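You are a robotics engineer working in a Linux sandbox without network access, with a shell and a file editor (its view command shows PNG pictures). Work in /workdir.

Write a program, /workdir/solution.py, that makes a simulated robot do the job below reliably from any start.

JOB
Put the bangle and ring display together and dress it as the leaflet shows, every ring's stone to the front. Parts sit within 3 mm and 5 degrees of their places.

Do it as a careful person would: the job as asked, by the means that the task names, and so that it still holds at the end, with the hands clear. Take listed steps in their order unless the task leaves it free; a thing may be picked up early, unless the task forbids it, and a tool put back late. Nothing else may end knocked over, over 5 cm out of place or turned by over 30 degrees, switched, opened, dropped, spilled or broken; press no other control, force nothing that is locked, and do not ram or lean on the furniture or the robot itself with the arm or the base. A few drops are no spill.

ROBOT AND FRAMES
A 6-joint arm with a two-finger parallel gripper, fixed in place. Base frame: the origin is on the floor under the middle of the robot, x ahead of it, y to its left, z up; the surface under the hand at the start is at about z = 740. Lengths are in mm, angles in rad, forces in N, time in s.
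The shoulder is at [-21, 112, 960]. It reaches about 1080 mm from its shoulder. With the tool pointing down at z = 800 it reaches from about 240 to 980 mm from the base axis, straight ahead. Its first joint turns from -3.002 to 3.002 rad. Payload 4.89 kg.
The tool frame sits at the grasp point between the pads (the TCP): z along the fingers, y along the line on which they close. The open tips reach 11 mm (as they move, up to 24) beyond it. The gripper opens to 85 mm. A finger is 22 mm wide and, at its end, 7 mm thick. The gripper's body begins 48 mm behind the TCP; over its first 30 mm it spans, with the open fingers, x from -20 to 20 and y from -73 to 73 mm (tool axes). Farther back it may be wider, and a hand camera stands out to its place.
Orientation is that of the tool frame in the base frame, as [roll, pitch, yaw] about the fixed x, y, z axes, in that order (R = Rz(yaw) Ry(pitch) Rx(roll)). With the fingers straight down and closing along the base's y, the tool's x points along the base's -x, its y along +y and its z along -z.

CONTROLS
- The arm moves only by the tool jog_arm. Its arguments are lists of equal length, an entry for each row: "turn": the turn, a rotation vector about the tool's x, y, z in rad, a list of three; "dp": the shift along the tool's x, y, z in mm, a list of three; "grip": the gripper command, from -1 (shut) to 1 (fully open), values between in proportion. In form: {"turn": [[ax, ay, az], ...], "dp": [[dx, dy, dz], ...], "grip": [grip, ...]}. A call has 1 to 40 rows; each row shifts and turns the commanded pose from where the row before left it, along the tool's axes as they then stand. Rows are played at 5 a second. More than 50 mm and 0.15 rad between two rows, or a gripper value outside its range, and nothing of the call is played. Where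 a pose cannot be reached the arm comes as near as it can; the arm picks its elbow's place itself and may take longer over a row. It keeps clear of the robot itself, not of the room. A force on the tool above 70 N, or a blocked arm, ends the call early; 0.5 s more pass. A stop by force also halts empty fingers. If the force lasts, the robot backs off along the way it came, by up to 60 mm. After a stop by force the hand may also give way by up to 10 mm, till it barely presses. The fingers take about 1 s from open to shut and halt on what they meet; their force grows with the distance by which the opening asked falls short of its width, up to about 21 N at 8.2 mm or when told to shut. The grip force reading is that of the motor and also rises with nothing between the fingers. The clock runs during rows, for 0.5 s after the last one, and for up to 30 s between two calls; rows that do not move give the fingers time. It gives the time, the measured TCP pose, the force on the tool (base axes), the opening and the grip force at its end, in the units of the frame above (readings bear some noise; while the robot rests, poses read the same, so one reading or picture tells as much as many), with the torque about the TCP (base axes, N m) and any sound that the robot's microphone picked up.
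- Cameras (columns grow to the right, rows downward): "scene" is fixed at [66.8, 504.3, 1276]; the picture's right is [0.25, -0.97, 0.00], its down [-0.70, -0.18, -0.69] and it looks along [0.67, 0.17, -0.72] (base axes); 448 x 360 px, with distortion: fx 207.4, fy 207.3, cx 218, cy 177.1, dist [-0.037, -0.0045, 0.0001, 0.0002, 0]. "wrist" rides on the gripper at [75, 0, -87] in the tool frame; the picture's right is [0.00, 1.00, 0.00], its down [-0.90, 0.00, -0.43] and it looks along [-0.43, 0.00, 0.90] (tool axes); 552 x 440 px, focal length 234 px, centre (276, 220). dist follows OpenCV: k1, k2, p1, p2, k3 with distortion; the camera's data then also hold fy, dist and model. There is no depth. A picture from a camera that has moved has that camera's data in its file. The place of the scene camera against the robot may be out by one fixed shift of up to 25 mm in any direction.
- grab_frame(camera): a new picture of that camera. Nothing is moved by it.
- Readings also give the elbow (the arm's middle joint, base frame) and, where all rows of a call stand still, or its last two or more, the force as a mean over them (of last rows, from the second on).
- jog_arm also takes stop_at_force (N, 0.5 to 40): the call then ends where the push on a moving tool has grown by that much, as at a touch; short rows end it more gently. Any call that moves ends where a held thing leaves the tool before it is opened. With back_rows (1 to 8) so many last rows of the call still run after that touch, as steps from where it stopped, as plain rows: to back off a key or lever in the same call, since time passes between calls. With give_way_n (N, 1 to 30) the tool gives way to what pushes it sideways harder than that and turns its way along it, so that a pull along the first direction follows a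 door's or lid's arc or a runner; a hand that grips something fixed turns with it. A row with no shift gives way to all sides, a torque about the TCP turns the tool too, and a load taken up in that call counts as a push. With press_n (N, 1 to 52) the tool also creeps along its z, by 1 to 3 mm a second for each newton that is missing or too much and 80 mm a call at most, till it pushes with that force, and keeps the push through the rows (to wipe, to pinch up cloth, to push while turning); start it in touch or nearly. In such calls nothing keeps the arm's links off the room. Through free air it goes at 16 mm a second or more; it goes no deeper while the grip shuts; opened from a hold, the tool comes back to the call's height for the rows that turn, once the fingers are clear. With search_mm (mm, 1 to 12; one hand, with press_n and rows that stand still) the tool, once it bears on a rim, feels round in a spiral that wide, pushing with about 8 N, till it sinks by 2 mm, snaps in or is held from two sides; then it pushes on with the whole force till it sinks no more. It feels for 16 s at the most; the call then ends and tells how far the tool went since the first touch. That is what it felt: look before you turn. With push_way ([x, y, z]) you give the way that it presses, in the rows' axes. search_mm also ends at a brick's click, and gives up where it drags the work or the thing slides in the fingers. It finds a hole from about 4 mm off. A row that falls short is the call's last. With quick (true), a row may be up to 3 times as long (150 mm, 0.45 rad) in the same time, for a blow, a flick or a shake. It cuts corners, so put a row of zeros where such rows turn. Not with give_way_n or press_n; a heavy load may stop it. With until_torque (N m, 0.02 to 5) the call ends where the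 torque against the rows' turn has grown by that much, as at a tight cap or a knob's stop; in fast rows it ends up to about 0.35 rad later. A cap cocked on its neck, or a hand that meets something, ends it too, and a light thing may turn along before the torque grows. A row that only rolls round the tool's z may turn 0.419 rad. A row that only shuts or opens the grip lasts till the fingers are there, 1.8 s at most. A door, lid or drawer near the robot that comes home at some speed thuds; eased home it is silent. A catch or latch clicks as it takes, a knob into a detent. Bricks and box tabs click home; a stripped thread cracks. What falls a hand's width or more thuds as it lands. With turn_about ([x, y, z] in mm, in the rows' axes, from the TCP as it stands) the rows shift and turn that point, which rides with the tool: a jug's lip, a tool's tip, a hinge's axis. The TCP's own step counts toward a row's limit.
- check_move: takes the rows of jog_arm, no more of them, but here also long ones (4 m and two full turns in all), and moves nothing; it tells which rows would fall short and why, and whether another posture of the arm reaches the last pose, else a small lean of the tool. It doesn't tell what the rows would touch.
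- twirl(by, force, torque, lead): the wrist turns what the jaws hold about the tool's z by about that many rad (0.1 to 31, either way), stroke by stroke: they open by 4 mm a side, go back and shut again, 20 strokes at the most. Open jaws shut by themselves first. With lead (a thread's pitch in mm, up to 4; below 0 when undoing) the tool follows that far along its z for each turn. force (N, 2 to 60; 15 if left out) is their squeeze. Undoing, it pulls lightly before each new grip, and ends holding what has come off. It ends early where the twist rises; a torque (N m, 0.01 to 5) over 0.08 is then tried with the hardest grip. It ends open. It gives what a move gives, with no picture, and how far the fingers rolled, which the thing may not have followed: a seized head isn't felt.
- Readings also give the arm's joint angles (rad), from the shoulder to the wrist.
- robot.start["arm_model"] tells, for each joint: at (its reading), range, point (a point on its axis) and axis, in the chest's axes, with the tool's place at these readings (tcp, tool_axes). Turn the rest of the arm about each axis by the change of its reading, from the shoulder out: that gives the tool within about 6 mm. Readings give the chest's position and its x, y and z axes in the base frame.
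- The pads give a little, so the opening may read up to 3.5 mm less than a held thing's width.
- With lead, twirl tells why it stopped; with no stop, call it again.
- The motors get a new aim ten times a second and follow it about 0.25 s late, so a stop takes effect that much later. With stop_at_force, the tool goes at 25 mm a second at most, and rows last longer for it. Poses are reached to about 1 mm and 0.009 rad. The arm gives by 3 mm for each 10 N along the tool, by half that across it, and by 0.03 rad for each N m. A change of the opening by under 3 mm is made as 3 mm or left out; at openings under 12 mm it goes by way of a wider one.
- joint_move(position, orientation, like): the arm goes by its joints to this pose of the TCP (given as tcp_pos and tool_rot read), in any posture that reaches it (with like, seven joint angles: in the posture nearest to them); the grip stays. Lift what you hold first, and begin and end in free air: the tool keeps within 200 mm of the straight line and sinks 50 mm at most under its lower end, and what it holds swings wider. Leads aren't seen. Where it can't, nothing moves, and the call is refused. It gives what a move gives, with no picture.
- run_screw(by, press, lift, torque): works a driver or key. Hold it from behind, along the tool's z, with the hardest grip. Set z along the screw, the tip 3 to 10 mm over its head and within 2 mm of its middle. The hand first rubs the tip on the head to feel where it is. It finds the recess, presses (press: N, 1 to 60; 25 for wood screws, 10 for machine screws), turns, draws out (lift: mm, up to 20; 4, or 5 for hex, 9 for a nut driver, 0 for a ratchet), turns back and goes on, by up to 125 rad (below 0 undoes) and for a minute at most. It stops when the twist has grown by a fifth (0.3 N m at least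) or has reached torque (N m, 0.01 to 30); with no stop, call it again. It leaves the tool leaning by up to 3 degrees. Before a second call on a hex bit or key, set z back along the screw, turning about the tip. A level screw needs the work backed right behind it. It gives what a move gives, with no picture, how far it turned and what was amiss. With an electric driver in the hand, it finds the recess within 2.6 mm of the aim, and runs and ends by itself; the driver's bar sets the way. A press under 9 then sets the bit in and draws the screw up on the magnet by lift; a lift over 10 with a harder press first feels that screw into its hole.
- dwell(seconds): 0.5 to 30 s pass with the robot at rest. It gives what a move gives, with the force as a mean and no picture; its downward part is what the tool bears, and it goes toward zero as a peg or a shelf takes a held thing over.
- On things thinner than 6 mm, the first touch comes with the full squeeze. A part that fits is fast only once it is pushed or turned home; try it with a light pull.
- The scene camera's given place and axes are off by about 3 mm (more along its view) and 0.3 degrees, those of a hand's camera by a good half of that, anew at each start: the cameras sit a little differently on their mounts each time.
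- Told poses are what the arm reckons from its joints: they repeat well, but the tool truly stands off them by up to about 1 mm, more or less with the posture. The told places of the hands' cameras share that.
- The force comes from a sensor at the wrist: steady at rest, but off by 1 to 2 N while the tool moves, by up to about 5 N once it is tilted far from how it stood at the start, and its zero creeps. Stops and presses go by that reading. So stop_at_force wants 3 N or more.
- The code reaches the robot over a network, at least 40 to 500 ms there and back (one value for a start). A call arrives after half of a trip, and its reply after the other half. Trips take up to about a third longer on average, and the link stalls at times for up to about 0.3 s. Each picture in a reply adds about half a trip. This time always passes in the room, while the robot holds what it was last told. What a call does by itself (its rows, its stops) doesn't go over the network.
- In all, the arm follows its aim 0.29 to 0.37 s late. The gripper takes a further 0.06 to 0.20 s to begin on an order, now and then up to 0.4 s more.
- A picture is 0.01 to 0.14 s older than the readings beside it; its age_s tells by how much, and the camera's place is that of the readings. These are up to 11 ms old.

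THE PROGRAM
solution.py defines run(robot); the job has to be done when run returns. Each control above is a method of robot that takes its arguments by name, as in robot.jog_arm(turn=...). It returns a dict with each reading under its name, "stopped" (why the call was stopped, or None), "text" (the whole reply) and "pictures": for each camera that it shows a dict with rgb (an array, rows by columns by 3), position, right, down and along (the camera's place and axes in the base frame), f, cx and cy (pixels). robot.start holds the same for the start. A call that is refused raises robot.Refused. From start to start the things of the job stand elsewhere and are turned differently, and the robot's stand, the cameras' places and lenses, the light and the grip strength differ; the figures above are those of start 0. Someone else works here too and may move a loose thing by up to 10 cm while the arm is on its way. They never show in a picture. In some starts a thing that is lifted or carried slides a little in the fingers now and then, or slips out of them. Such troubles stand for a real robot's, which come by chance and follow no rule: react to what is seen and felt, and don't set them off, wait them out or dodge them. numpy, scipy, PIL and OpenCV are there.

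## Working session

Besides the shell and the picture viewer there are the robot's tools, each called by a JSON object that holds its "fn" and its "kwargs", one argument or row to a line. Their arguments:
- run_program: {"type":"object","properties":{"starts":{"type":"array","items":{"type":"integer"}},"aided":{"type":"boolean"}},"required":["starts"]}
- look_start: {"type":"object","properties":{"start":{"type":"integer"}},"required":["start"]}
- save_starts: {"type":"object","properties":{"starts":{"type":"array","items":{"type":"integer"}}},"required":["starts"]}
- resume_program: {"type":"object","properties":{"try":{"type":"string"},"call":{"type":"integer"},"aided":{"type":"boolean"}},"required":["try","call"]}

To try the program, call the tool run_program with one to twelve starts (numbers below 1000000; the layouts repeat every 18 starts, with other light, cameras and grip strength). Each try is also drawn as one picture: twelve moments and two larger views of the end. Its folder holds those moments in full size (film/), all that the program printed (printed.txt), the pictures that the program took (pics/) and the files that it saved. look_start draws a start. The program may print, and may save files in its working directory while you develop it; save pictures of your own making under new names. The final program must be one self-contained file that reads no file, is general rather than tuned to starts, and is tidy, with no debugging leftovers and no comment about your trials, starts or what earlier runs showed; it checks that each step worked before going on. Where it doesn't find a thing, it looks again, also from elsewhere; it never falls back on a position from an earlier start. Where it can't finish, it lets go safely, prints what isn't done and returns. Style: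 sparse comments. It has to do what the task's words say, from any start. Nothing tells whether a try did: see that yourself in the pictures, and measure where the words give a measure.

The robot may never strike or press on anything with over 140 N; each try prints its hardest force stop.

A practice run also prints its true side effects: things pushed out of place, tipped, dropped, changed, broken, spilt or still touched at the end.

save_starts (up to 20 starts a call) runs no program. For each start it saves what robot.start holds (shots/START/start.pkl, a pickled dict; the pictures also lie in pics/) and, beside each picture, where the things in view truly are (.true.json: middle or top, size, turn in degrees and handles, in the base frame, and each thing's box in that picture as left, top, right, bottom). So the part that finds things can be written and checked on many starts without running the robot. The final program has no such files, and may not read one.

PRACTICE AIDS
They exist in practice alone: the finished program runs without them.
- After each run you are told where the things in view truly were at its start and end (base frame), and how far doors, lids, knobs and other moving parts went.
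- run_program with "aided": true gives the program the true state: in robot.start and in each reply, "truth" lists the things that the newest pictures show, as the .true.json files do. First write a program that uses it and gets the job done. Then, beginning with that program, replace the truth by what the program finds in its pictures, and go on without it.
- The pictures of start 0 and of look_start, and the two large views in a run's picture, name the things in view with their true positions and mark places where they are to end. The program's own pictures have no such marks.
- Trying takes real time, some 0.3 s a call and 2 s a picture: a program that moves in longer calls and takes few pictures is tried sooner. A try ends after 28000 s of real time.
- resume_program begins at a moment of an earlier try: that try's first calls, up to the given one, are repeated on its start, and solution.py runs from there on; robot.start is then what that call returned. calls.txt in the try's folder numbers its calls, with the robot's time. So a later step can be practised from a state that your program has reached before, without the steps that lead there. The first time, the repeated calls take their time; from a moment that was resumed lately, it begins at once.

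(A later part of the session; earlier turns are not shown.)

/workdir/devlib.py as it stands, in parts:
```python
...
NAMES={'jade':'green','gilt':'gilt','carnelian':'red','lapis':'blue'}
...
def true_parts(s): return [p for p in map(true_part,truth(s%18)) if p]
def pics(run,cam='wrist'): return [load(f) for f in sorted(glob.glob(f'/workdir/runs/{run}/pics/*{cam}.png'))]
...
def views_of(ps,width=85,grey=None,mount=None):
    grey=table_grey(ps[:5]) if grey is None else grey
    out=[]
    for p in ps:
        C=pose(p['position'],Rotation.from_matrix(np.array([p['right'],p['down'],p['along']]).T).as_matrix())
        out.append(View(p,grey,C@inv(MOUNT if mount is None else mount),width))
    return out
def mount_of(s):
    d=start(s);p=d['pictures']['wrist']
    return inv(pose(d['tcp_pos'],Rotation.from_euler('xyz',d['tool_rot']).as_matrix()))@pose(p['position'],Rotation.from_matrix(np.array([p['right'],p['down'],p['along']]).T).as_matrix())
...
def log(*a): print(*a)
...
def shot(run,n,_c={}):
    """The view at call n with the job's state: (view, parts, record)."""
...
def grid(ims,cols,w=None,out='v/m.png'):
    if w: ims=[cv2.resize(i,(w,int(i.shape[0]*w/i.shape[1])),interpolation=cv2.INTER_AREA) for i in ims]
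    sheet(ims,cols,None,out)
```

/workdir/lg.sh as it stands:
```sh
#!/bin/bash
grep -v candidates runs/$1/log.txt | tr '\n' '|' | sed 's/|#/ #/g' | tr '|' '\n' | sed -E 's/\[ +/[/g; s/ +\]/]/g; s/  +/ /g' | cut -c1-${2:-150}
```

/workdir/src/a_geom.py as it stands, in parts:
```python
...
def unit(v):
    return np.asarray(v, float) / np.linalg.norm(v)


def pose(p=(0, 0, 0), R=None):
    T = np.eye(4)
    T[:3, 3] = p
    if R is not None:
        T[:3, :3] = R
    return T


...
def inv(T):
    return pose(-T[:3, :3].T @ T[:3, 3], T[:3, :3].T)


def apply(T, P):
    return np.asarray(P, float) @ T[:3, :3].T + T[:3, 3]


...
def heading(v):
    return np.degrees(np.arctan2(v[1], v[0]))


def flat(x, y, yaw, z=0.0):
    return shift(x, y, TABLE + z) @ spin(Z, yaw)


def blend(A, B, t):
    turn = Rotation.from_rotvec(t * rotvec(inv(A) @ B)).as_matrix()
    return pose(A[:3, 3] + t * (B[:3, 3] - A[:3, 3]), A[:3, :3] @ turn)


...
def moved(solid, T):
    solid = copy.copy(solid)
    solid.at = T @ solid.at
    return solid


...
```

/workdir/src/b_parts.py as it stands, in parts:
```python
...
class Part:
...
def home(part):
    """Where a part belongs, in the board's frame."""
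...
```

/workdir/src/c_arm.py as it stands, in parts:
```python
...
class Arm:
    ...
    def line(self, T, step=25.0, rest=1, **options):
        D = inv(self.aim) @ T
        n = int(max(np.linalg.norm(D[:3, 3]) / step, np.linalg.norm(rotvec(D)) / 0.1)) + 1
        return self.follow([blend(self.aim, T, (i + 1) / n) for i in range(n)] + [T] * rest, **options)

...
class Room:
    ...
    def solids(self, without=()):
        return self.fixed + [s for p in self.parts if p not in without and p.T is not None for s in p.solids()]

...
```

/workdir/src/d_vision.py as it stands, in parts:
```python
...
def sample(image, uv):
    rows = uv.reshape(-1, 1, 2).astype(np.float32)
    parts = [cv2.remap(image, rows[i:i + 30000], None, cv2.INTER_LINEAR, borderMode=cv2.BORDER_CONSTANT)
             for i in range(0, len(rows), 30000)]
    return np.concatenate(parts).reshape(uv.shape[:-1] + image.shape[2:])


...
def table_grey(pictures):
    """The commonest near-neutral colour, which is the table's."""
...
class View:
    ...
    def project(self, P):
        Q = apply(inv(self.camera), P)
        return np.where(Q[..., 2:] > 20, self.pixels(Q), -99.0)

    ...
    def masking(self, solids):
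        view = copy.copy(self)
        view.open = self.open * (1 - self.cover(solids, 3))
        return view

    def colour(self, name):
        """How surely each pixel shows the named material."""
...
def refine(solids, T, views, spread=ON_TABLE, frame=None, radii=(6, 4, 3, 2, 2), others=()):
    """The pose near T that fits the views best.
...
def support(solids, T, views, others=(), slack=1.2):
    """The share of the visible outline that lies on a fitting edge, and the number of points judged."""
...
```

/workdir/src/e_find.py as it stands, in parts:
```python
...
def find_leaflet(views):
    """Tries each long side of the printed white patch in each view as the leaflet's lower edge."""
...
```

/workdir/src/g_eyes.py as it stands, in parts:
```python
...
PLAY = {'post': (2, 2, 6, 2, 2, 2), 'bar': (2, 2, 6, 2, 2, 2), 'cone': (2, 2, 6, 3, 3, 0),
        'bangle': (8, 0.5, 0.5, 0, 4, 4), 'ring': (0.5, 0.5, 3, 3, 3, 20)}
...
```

View /workdir/v/m.png

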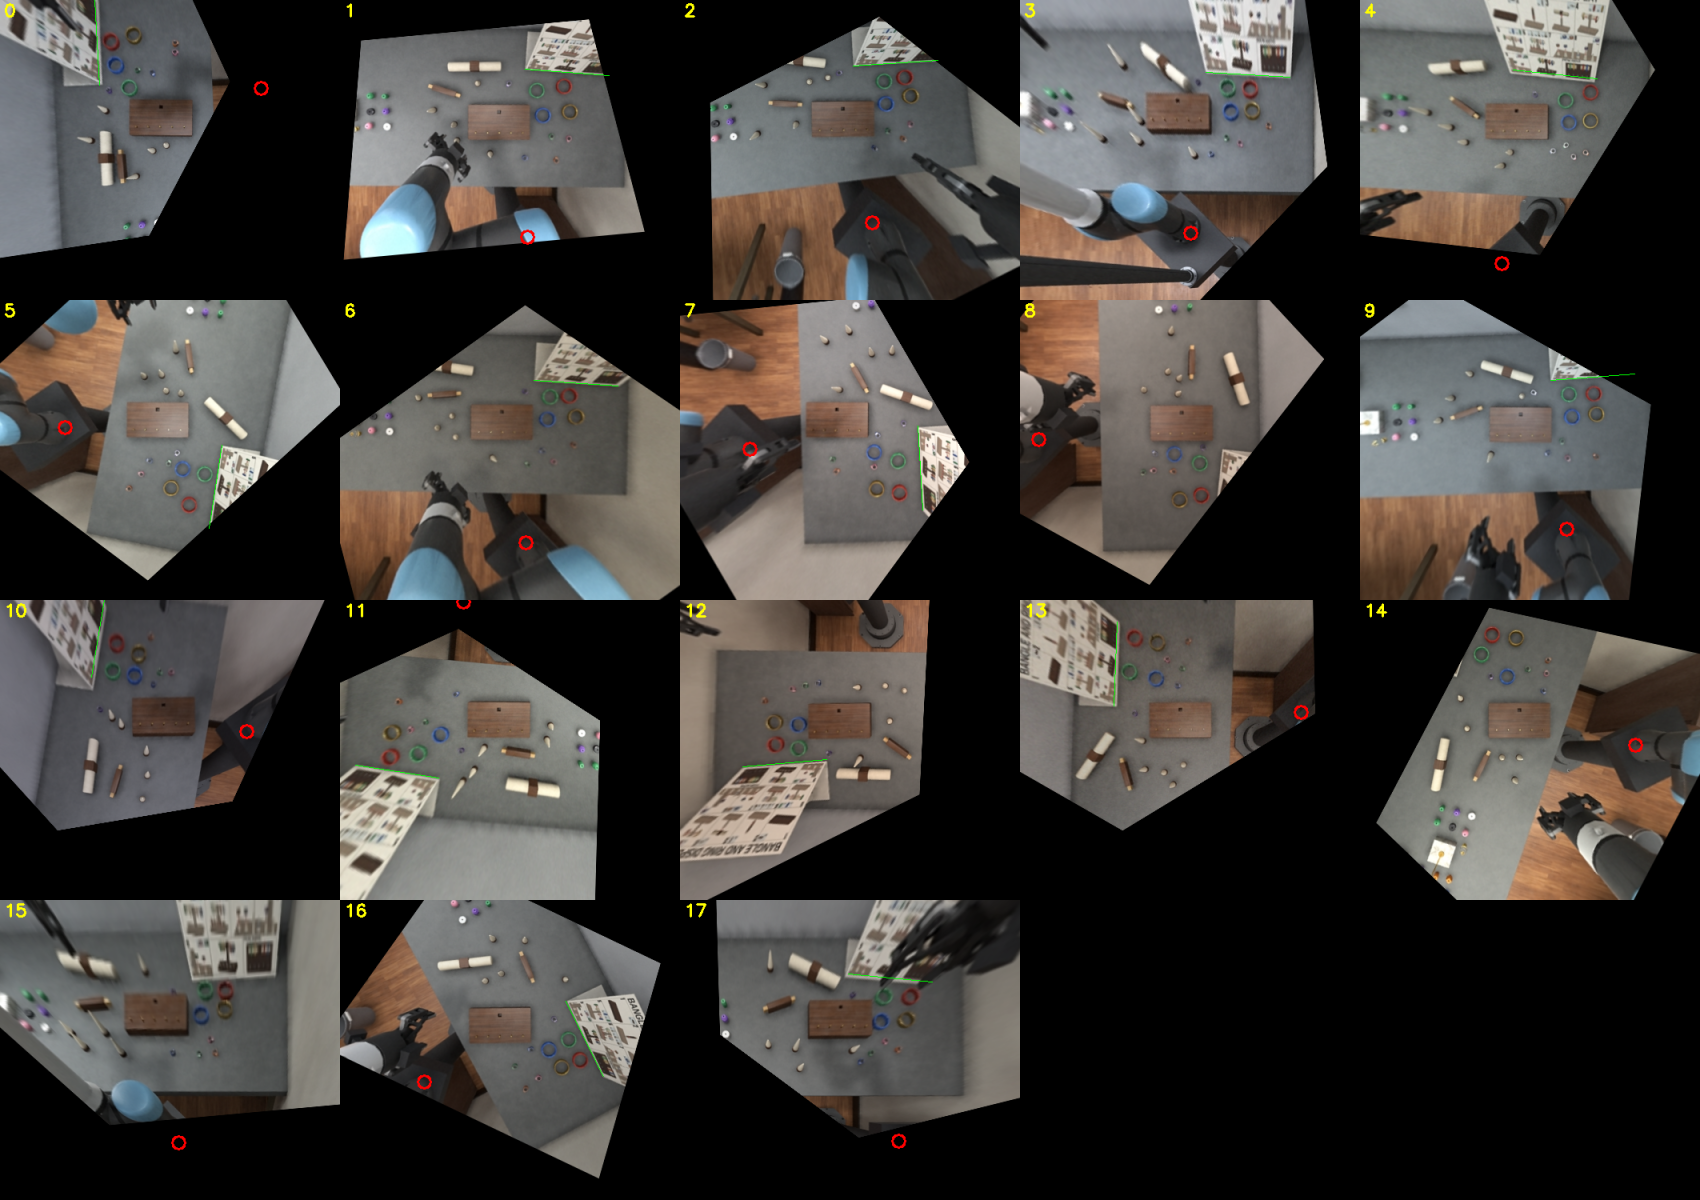

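```bash
cd /workdir && cat > /tmp/a.py <<'E'
from devlib import *
tiles=[]
for run in ['019_start1','016_start0','007_start17','007_start12','019_start5']:
    ps=pics(run)[1:5]
    for p in ps: tiles.append(p['rgb'][:,:,::-1].copy())
grid(tiles,4,400)
E
python /tmp/a.py; ls runs
```

```text
002_start1
003_start0
004_start0
005_start2
006_start0
007_start0
007_start10
007_start12
007_start13
007_start17
007_start4
007_start5
007_start7
008_start0
009_start1
010_start1
011_start1
011_start2
012_start3
012_start5
013_start0
013_start13
014_start0
015_start0
016_start0
016_start4
016_start7
017_start4
018_start0
018_start7
019_start1
019_start4
019_start5
```

View /workdir/v/m.png

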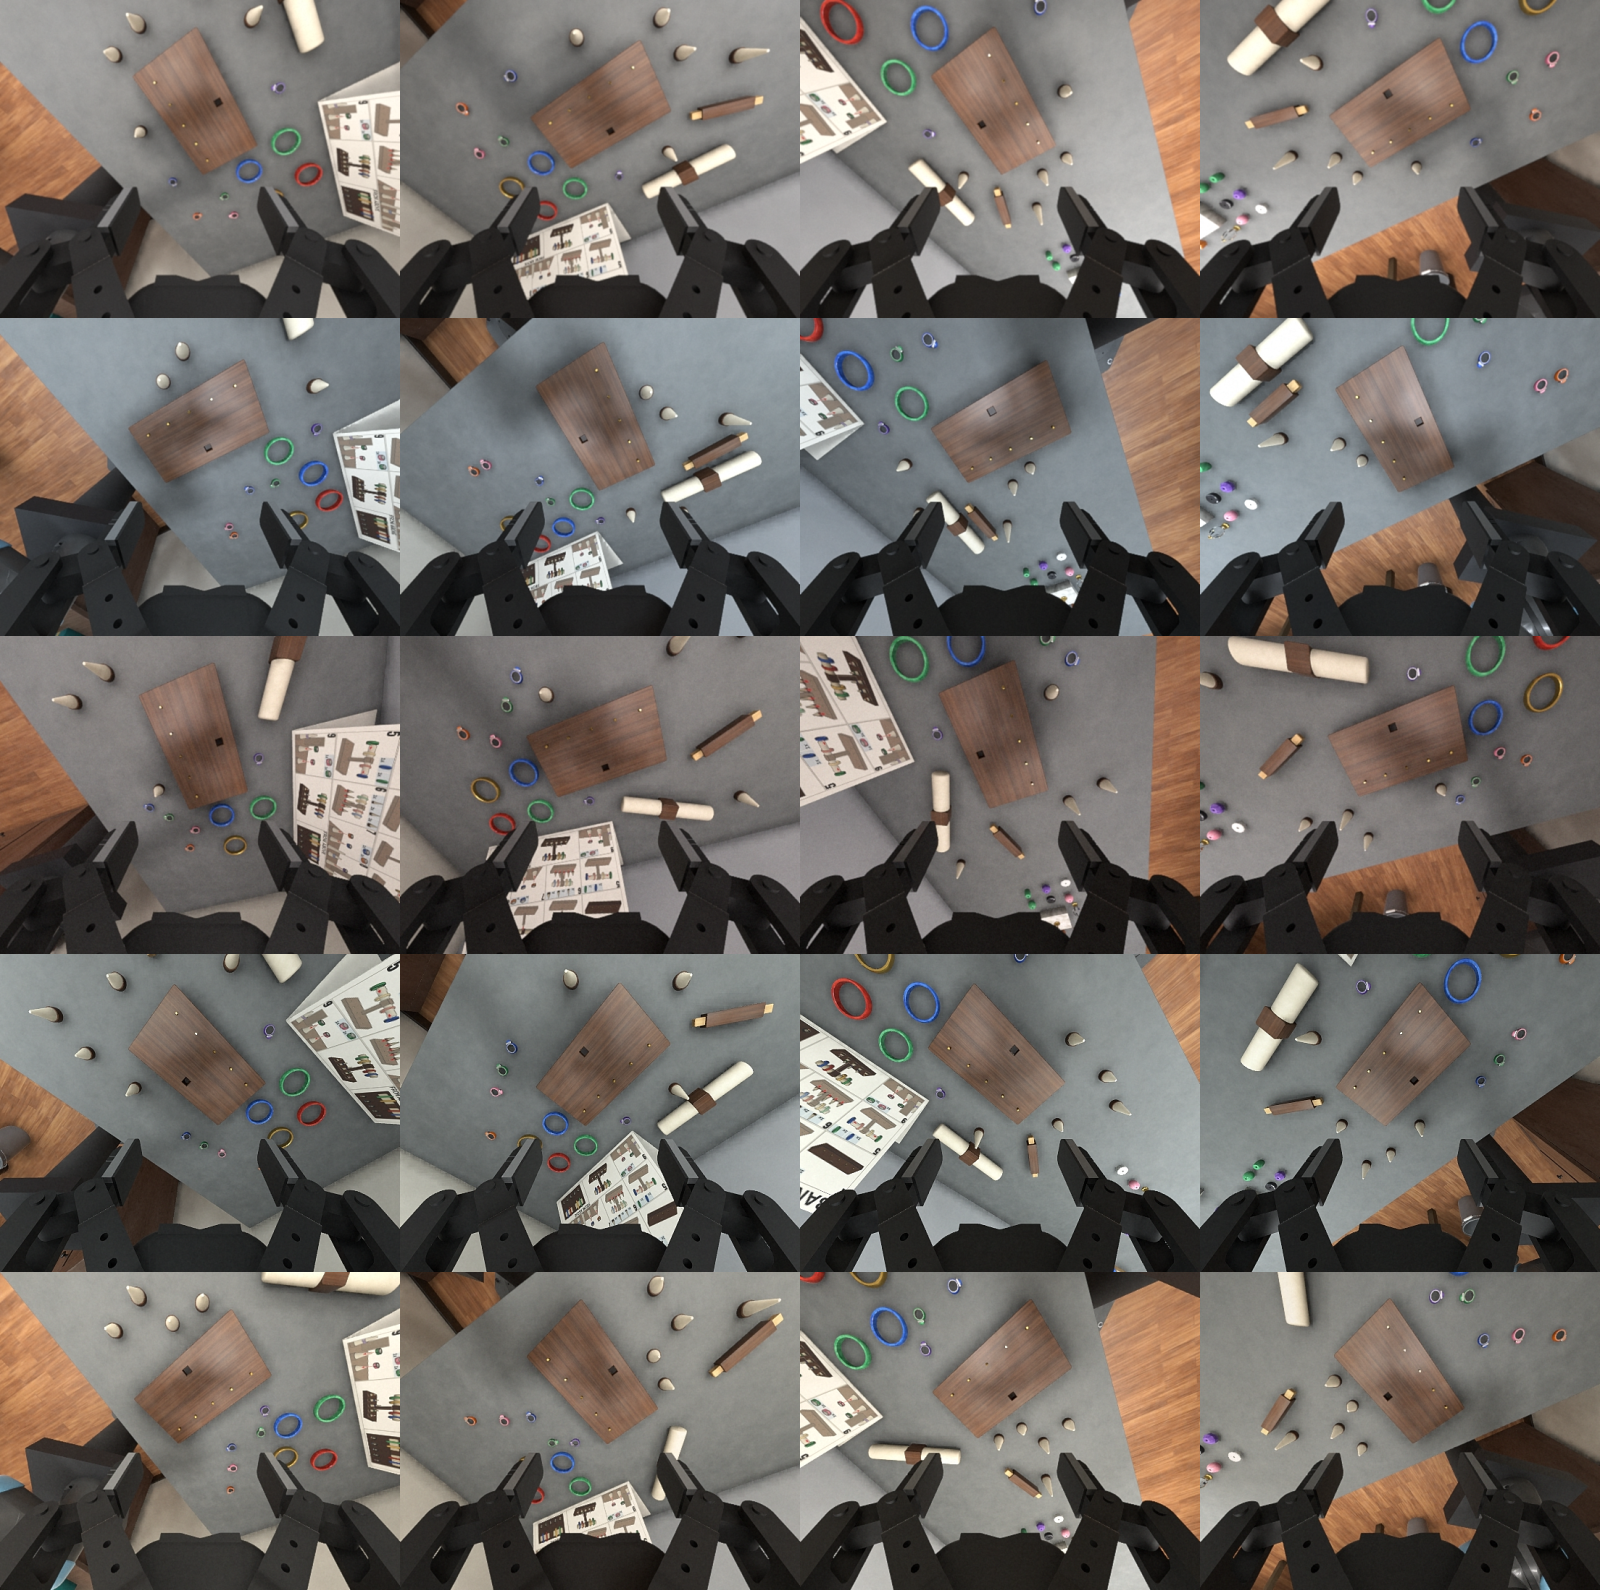

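```bash
cd /workdir && cat > t_wall.py <<'E'
from devlib import *
import matplotlib; matplotlib.use('Agg')
import matplotlib.pyplot as plt
E
python t_wall.py 2>&1 | tail -1
cat > t_wall.py <<'E'
from devlib import *
import devlib,sys
np.set_printoptions(suppress=True,precision=2,linewidth=220)
def steps_across(views, frame, value):
    reach, along = np.meshgrid(np.arange(80, 950, 5.0), np.arange(-600, 601, 15.0))
    P = apply(frame, np.stack([reach, along, 0 * reach], -1))
    total, count = 0, 0
    for view in views:
        uv = view.project(P)
        seen, level = sample(view.open, uv) > 0.99, sample(value(view), uv)
        seen = seen[:, 4:] & seen[:, :-4]
        total, count = total + (np.clip(level[:, 4:] - level[:, :-4], -0.3, 0.3) * seen).sum(0), count + seen.sum(0)
    return reach[0, 2:-2], total / (count + 15), count
tiles=[]
for run in ['019_start1','016_start0','007_start17','007_start12','019_start5','007_start10','007_start13','016_start4','016_start7','012_start3','011_start2']:
    n=int(run.split('start')[1]); ps=pics(run)[:5]; grey=table_grey(ps[1:5]); V=views_of(ps,85,grey,mount_of(n)); parts=true_parts(n); b=parts[0]
    leaf=Part('leaflet',None,find_leaflet(V)); solids=[s for p in parts+[leaf] if p.T is not None for s in p.solids()]
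    V=[v.masking(solids) for v in V]; c=b.T[:3,3]; t=time.time()
    to=heading(np.array([60,0,740])-c)
    yaw=max(to+np.arange(-70,71,4),key=lambda y:-steps_across(V,flat(*c[:2],y),lambda v:v.colour('bare'))[1].min())
    yaw=max(yaw+np.arange(-4,4.1,.5),key=lambda y:steps_across(V,flat(*c[:2],y),lambda v:v.strength)[1].max())
    print(run,'yaw',round(yaw-to,1),round(time.time()-t,1), 'leaf',None if leaf.T is None else round((heading(leaf.T[:3,0])-yaw)%360,1))
    im=np.full((300,900,3),255,np.uint8)
    P=np.vstack([apply(T,s.corners) for s,T in solids])
    for k,col in ((1,(0,0,255)),(2,(0,160,0)),(3,(255,0,0))):
        F=flat(*c[:2],yaw+90*k); r,s,cnt=steps_across(V,F,lambda v:v.light); ext=apply(inv(F),P)[:,0].max()
        cv2.polylines(im,[np.stack([r,200-s*700],1).astype(np.int32)],False,col); cv2.line(im,(int(ext),280),(int(ext),300),col,2)
        s=s*(r>ext-20); i=s.argmax(); print('   ',k,'ext',round(ext),'best',r[i],round(s[i],2),cnt[i],'robot',round(apply(inv(F),(60,0,740))[0]))
    cv2.putText(im,run,(5,20),0,.7,(0,0,0),2); tiles.append(im)
grid(tiles,3,560)
E
python t_wall.py
```

```text
ModuleNotFoundError: No module named 'matplotlib'
019_start1 yaw -13.5 0.3 leaf 85.4
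    1 ext 566 best 650.0 0.15 16 robot 141
    2 ext 432 best 475.0 0.2 53 robot -586
    3 ext 351 best 765.0 0.08 11 robot -141
016_start0 yaw -14.0 0.2 leaf 89.6
    1 ext 617 best 690.0 0.18 25 robot 128
    2 ext 457 best 545.0 0.2 53 robot -514
    3 ext 310 best 520.0 0.07 41 robot -128
007_start17 yaw -26.5 0.3 leaf 85.4
    1 ext 472 best 655.0 0.14 16 robot 301
    2 ext 394 best 435.0 0.19 50 robot -604
    3 ext 374 best 655.0 0.04 22 robot -301
007_start12 yaw 0.5 0.2 leaf 94.7
    1 ext 495 best 645.0 0.16 50 robot -7
    2 ext 408 best 455.0 0.2 31 robot -752
    3 ext 355 best 650.0 0.02 24 robot 7
019_start5 yaw -16.0 0.2 leaf 92.2
    1 ext 487 best 625.0 0.16 24 robot 131
    2 ext 520 best 540.0 0.17 35 robot -456
    3 ext 416 best 575.0 0.05 54 robot -131
007_start10 yaw -2.5 0.2 leaf 92.0
    1 ext 511 best 620.0 0.19 36 robot 19
    2 ext 552 best 570.0 0.17 27 robot -436
    3 ext 431 best 750.0 0.08 13 robot -19
007_start13 yaw -5.5 0.2 leaf 89.8
    1 ext 486 best 665.0 0.17 58 robot 58
    2 ext 495 best 555.0 0.14 16 robot -605
    3 ext 354 best 715.0 0.07 18 robot -58
016_start4 yaw 4.0 0.3 leaf 86.9
    1 ext 393 best 645.0 0.18 29 robot -50
    2 ext 409 best 440.0 0.19 30 robot -721
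    3 ext 466 best 860.0 0.04 14 robot 50
016_start7 yaw -15.5 0.2 leaf 91.5
    1 ext 481 best 640.0 0.19 31 robot 126
    2 ext 581 best 605.0 0.17 26 robot -454
    3 ext 454 best 560.0 0.04 36 robot -126
012_start3 yaw -6.5 0.2 leaf 88.5
    1 ext 545 best 655.0 0.14 19 robot 65
    2 ext 390 best 435.0 0.19 60 robot -567
    3 ext 394 best 555.0 0.04 42 robot -65
011_start2 yaw -11.0 0.2 leaf 86.5
    1 ext 524 best 655.0 0.18 30 robot 103
    2 ext 419 best 475.0 0.21 44 robot -530
    3 ext 443 best 750.0 0.08 12 robot -103
```

View /workdir/v/m.png

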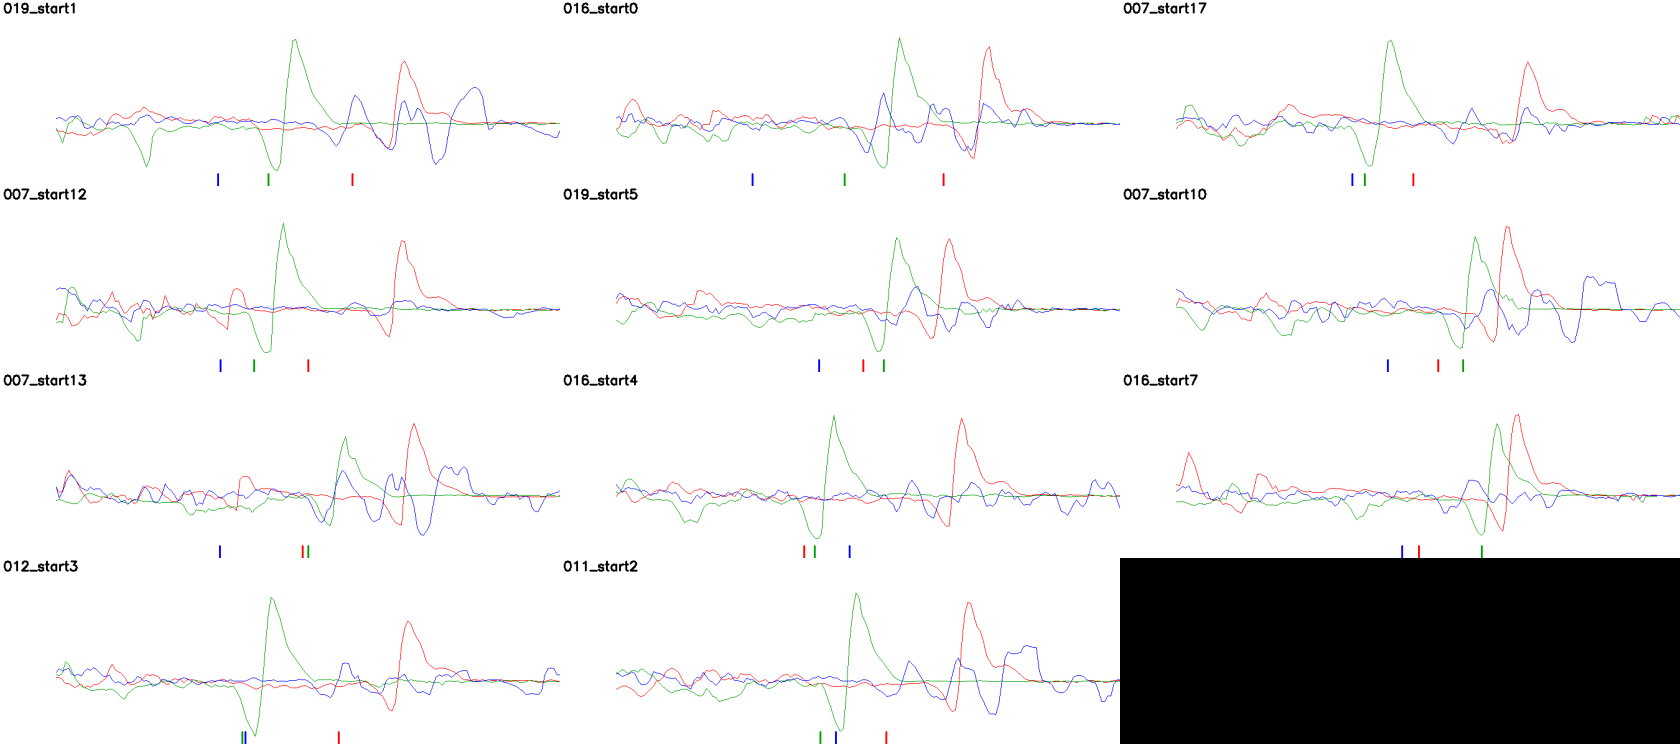

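```bash
cd /workdir && ./lg.sh 019_start4 130 | grep -E "align|stand|search|push|MISS|TRUE|pick|hung|FIND|TROUB" | sed -n 1,112p
```

```text
pick post 23.1 tilt 45 45 #50
 align 0.45 [0.03 -0.96 0.09] [-0.15]
 push 6 [-0.32 0.74 22.97] [0.9 1.7 1.4]
 search None [-1.42 5.64 1.67] [1.2 -2.8 10.6]
 push 25 [1.6 -0.8 1.07] [0.7 1.5 4.4] #67
 align 0.92 [-1.42 3.7 -0.73] [0.98]
 TRUE post [-2.62 -3.45 0.] 0.6 0 #72 #74
 stand [0.96 0.96 0.96 0.96 0.96 0.96] [-3.43 2.56] [1.03] #76 #78
 stand [0.94 0.94] [0.15 -0.01] [0.07] #80 #82
 align 0.93 [1.09 0.6 -0.5] [0.13]
 align 0.92 [0.19 0.2 -0.75] [0.04]
 MISS post [-0.29 0.31 -0.06] 0.4 1.3
 TRUE post [-1.99 0.74 0.] -0.5 0
pick bar 21.3 tilt 28 28 #86
pick bar 23.7 tilt 0 0 #103
 align 0.76 [0.77 0.52 -0.09] [-0.14]
 push 6 [0.19 0.85 0.32] [0. 0. 1.]
 push 25 [0.4 -0.4 0.22] [-2.3 2.9 20.9] #119
 align 0.96 [-0.39 0.94 -1.85] [0.08]
 MISS bar [0.18 -0.48 0.56] 0.3 0.6
 TRUE bar [-1.99 0.74 0.] 179.5 0
pick gilt bangle 22.9 tilt 45 47 #124
TROUBLE gilt bangle the arm was stopped: stopped in row 40: the held thing left the tool; the commanded pose is now the measured o
FIND gilt bangle [707.88 -468.69 978.3] #138 #140 #142
pick gilt bangle 23.5 tilt 45 47 #145
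 align 0.69 [-0.38 -1.27 -0.09] [0.16]
 hung False [-0.55 -0.17 -0.97] [1. 2. 3.7] #160
 align 0.88 [1.99 1.94 -0.84] [0.15]
 MISS gilt bangle [-51.32 0.03 -0.04] 51.3 2.3
 TRUE gilt bangle [-54.29 0.24 -3.5] 95.5 88
pick gilt bangle 11.7 tilt 15 15 #165
 hung True [0.38 0.25 1.42] [0. 0.6 1.8] #178
 align 0.95 [1.15 0.11 0.24] [-0.06]
 MISS gilt bangle [0.01 -0.02 0.08] 0.1 0.8
 TRUE gilt bangle [-2.55 0.58 -0.5] 90.5 90
pick red bangle 22.7 tilt 45 47 #183
 align 0.78 [0.49 1.68 0.19] [-0.25]
 hung False [0.55 -0.21 -1.27] [-1.1 -0.8 0.8] #199
 align 0.88 [0.99 0.33 -0.74] [0.1]
 MISS red bangle [52.69 -0.18 0.02] 52.7 0.2
 TRUE red bangle [51.72 1.15 -0.5] -89.5 90
pick red bangle 11.7 tilt 0 0 #204
 hung False [0.31 0.35 -0.12] [0.1 -0.4 2.6] #217
 align 0.93 [0.8 0.49 -0.08] [-0.13]
 MISS red bangle [-0.24 -0.36 -0.03] 0.4 0.2
 TRUE red bangle [-2.17 0.24 -0.5] -89.5 90
pick green bangle 22.7 tilt 45 47 #222
 align 0.7 [0.32 -0.94 -0.12] [-0.01]
 hung False [-0. -0.08 -1.04] [0.2 2. 2.9] #237
 align 0.84 [2.39 1.82 -0.77] [0.13]
 MISS green bangle [-9.08 0.13 0.09] 9.1 2.3
 TRUE green bangle [-11.29 0.24 -2.5] 92.5 91
pick green bangle 11.7 tilt 15 15 #242
 hung False [-0.03 -0.41 -0.8] [-0.1 -0.1 2.2] #255
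 align 0.84 [2. 1.19 -0.78] [0.1]
 MISS green bangle [1.8 0.29 0.11] 1.8 1.5
 TRUE green bangle [-0.66 0.29 -2.5] 90.5 91
pick blue bangle 22.8 tilt 45 47 #260
 align 0.62 [-0.27 0.1 2.71] [-0.25]
 hung False [-0.3 0.24 -1.32] [-0.9 -0.3 1.5] #276
 align 0.83 [0.81 0.28 -0.65] [0.01]
 MISS blue bangle [11.92 -0.04 0.11] 11.9 0.3
 TRUE blue bangle [10.8 0.31 0.5] -89.5 90
pick blue bangle 11.7 tilt 0 0 #281
 hung False [0.27 -0.26 -0.01] [-1.2 -0.3 3.1] #294
 align 0.85 [0.89 0.35 -0.53] [0.02]
 MISS blue bangle [-0.29 -0.11 0.08] 0.3 0.4
 TRUE blue bangle [-1.91 1.1 0.5] -90.5 90
pick short cone 23.8 tilt 28 28 #300
 align 0.92 [0.84 1.26 -0.92] [0.14]
 push 6 [0.33 0.01 0.7] [0.5 0.3 3.1]
 push 15 [0.1 0.3 0.6] [0.2 1.4 2.7] #316
 align 0.66 [1.61 0.1 -1.05] [-0.08]
 MISS short cone [-0.01 -0.59 0.31] 0.4 0.5
 TRUE short cone [-1.66 0.1 0.] -112.5 0
pick medium cone 23.5 tilt 28 28 #321
 align 0.95 [-0.18 -0.45 -1.27] [0.21]
 push 6 [0.48 0.79 12.14] [0. -1.2 0.5]
 search stopped in row 2: it sank and bears again, or is held from two sides; the commanded pose is now the measured one [1.78 0.8
 push 15 [-0.3 -0.1 0.54] [-1.2 -0.7 1.7] #338
 align 0.88 [1.48 0.28 -1.54] [0.08]
 MISS medium cone [0.03 -0.91 0.71] 0.6 0.3
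 TRUE medium cone [-1.69 0.17 0.] -73.5 0
pick tall cone 22.7 tilt 28 28 #343
 align 0.93 [-0.31 -0.42 -1.34] [0.13]
 push 6 [0. 0.4 11.69] [0.7 -1.7 0.1]
 search stopped in row 2: it sank and bears again, or is held from two sides; the commanded pose is now the measured one [0.7 1. 0
 push 15 [-0.4 -0.4 0.79] [-0.8 -0.7 1.3] #360
 align 0.89 [1.07 0.16 -0.89] [0.08]
 MISS tall cone [-0.7 -0.26 0.68] 0.6 0.3
 TRUE tall cone [-2.38 0.99 0.] 139.5 0
pick medium cone 23.6 tilt 28 28 #365
 align 0.62 [0.11 -0.23 -1.47] [0.13]
 push 6 [0.6 0.14 11.44] [-0.1 -0.2 1.6]
 search stopped in row 2: it sank and bears again, or is held from two sides; the commanded pose is now the measured one [0.6 1.04
 push 15 [0. 0. 0.64] [0.1 -0.3 1.6] #382
 align 0.89 [0.94 0.36 -0.99] [0.09]
 MISS medium cone [-0.21 -0.69 0.18] 0.6 0.4
 TRUE medium cone [-1.74 0.32 0.] 25.5 0
pick short cone 23.3 tilt 28 28 #387
 align 0.91 [0.43 -0.38 -1.25] [0.05]
 push 6 [0.4 -0.49 12.] [0.1 -0.6 0.5]
 search stopped in row 2: it sank and bears again, or is held from two sides; the commanded pose is now the measured one [1.5 0.61
 push 15 [-0.1 -0.2 0.1] [-0.4 -0.8 1.] #405
 align 0.83 [1.19 -0.19 -0.7] [0.13]
 MISS short cone [-0.61 0.17 0.2] 0.6 0.4
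 TRUE short cone [-2.43 1.14 0.] -159.5 0
FIND orange ring None #409 #411 #414
pick orange ring 15.1 tilt 10 10 #425
 align 0.96 [1.77 -0.03 -1.62] [-0.09]
 align 0.91 [1.71 0.17 -1.23] [0.03]
 MISS orange ring [-0.91 0.47 -0.47] 0.8 1.2
```

```bash
cd /workdir && cat > t_bang.py <<'E'
from devlib import *
import sys
np.set_printoptions(suppress=True,precision=1,linewidth=220,sign=' ',floatmode='fixed')
N={v:k for k,v in NAMES.items()}
rows=[]
for run in sys.argv[1:]:
    n=None
    for l in open(f'runs/{run}/log.txt'):
        if l.startswith('#'): n=int(l[1:])
        m=re.match(r' MISS (\w+) bangle \[ *(\S+)',l)
        if not m or abs(float(m[2]))>15: continue
        v,ps,r=shot(run,n); board,post,bar=ps[1:4]; p=next(q for q in ps if q.kind=='bangle' and q.variant==m[1])
        tr={t['name']:t for t in r['truth']}
        if N[m[1]]+' bangle' not in tr or 'bangle bar' not in tr: continue
        ax=board.T[:3,0]; hx=home(p)[0,3]
        true=(np.array(tr[N[m[1]]+' bangle']['centre'])-tr['bangle bar']['centre'])@ax-hx
        st=[board]+[q for q in ps[2:4]+ps[8:13] if q.mounted]; oth=[s for q in ps if q not in st and q.T is not None for s in q.solids()]
        def meas(parts,spread,k=1):
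            solids=[moved(s,inv(board.T)@q.T) for q in parts for s in q.shape]; o=[s for q in ps if q not in parts and q.T is not None for s in q.solids()]
            pt=p.T[:3,3]; T=refine(solids,board.T,[v],spread,pose(pt,board.T[:3,:3]),(6,4,3,2),o); D=T@inv(board.T); D=blend(pose(pt),D@pose(pt),k)@pose(-pt)
            w=copy.copy(v); w.camera=inv(D)@v.camera; o=[s for q in ps if q is not p and q.T is not None for s in q.solids()]
            G=sorted([pose(x*ax)@p.T for x in range(-15,16,3)],key=lambda T:-support(p.shape,T,[w],o,2.5)[0])[:3]
            F=[refine(p.shape,g,[w],PLAY['bangle'],pose(g[:3,3],board.T[:3,:3]),(7,5,3,2,2),o) for g in G]
            T=max(F,key=lambda T:support(p.shape,T,[w],o)[0]); return (inv(board.T)@T)[0,3]-hx
        e=np.array([meas(st,(2,2,1,.2,.2,.3),.5),meas(st,(2,2,1,.2,.2,.3)),meas([bar],(3,2,2,.2,1.5,1.5)),meas([bar,post],(3,2,2,.2,.5,.5))])-true
        ray=board.T[:3,:3].T@unit(p.T[:3,3]-v.camera[:3,3])
        print(run[-6:],n,m[1][:3],'true %.1f'%true,e,'ray',np.round(ray,1)); rows.append(e)
rows=np.array(rows); print('rms',np.sqrt((rows**2).mean(0)).round(2).tolist(),'max',np.abs(rows).max(0))
E
python t_bang.py 019_start4 019_start5 016_start0 016_start7
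```

```text
start4 180 gil true -0.6 [ 0.6  1.0  1.0  1.0] ray [ 0.1  0.1 -1.0]
start4 219 red true -0.2 [-0.1  0.4  0.4  0.4] ray [-0.1  0.3 -1.0]
start4 239 gre true -7.1 [-1.9 -0.4 -0.6 -0.5] ray [ 0.1  0.1 -1.0]
start4 257 gre true 2.7 [-0.9  0.2  0.1  0.1] ray [ 0.1  0.1 -1.0]
start4 278 blu true 12.8 [-1.0 -0.7 -0.7 -0.8] ray [-0.1  0.2 -1.0]
start4 296 blu true 0.1 [-0.4 -0.0 -0.0 -0.0] ray [-0.1  0.3 -1.0]
start4 575 gil true 0.2 [-0.7  0.1  0.1  0.1] ray [-0.1  0.1 -1.0]
start4 577 red true 0.6 [-0.8 -0.2 -0.2 -0.2] ray [-0.1  0.3 -1.0]
start4 579 gre true 2.7 [-0.7  0.2  0.3  0.3] ray [-0.0  0.1 -1.0]
start4 581 blu true 0.8 [-1.5 -0.9 -0.8 -0.8] ray [-0.1  0.2 -1.0]
start5 147 gil true -0.1 [ 0.2 -0.1 -0.2 -0.2] ray [ 0.1  0.1 -1.0]
start5 186 red true -0.2 [ 0.8  0.3  0.3  0.3] ray [ 0.1  0.1 -1.0]
start5 209 gre true -7.9 [ 0.0  0.5  0.2  0.3] ray [ 0.1  0.1 -1.0]
start5 227 gre true 1.3 [-1.1 -0.5 -0.6 -0.6] ray [ 0.1  0.1 -1.0]
start5 248 blu true 3.7 [-0.3 -0.7 -0.7 -0.8] ray [ 0.1  0.1 -1.0]
start5 266 blu true -0.7 [-0.8 -1.2 -1.3 -1.2] ray [ 0.1  0.1 -1.0]
start5 507 gil true 0.2 [ 0.0 -0.3 -0.3 -0.3] ray [ 0.0  0.1 -1.0]
start5 509 red true 0.6 [-0.4 -0.6 -0.7 -0.6] ray [ 0.0  0.1 -1.0]
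start5 511 gre true -0.1 [ 0.6  0.4  0.4  0.4] ray [ 0.1  0.1 -1.0]
start5 513 blu true -1.3 [-0.3 -0.5 -0.6 -0.6] ray [ 0.1  0.1 -1.0]
start0 176 gil true -1.9 [-0.9 -0.9 -0.9 -0.4] ray [-0.1  0.1 -1.0]
start0 194 gil true -0.5 [-0.1 -0.2 -0.2 -0.1] ray [-0.1  0.1 -1.0]
start0 233 red true -0.2 [-1.3 -1.3 -1.2 -1.2] ray [-0.1  0.3 -1.0]
start0 273 gre true 2.1 [-1.9 -0.3 -0.4 -0.4] ray [-0.1  0.1 -1.0]
start0 312 blu true -2.1 [-0.9 -0.9 -1.0 -1.0] ray [-0.1  0.3 -1.0]
start0 330 blu true -2.1 [-0.7 -0.6 -0.7 -0.7] ray [-0.1  0.1 -1.0]
start0 348 blu true -2.1 [-0.7 -0.6 -0.7 -0.7] ray [-0.1  0.1 -1.0]
start0 629 gil true -0.6 [ 0.6  1.0  1.0  1.0] ray [ 0.1  0.1 -1.0]
start0 631 red true -1.6 [ 0.2  0.6  0.6  0.6] ray [ 0.1  0.3 -1.0]
start0 633 gre true 0.7 [ 1.1  1.8  1.8  1.7] ray [ 0.1  0.1 -1.0]
start0 635 blu true -2.8 [ 0.3  0.5  0.5  0.5] ray [ 0.2  0.4 -0.9]
start7 191 gil true -0.5 [-0.4  0.1  0.2  0.1] ray [-0.1  0.2 -1.0]
start7 227 red true -0.9 [ 0.3  0.2  0.3  0.3] ray [ 0.1  0.1 -1.0]
start7 268 gre true 2.9 [-0.7  0.3  0.2  0.2] ray [ 0.1  0.1 -1.0]
start7 286 gre true 1.5 [-0.9  0.1  0.2  0.2] ray [ 0.1  0.1 -1.0]
start7 322 blu true -0.8 [-0.2 -0.2 -0.3 -0.3] ray [ 0.1  0.1 -1.0]
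start7 596 gil true -0.4 [-0.5  0.0  0.0  0.0] ray [-0.1  0.3 -1.0]
start7 598 red true -0.9 [-0.1  0.3  0.3  0.3] ray [-0.1  0.1 -1.0]
start7 600 gre true 1.5 [-0.4  0.1  0.1  0.1] ray [-0.0  0.1 -1.0]
start7 602 blu true -0.8 [-0.7 -0.4 -0.3 -0.3] ray [-0.0  0.1 -1.0]
rms [0.8, 0.62, 0.64, 0.62] max [ 1.9  1.8  1.8  1.7]
```

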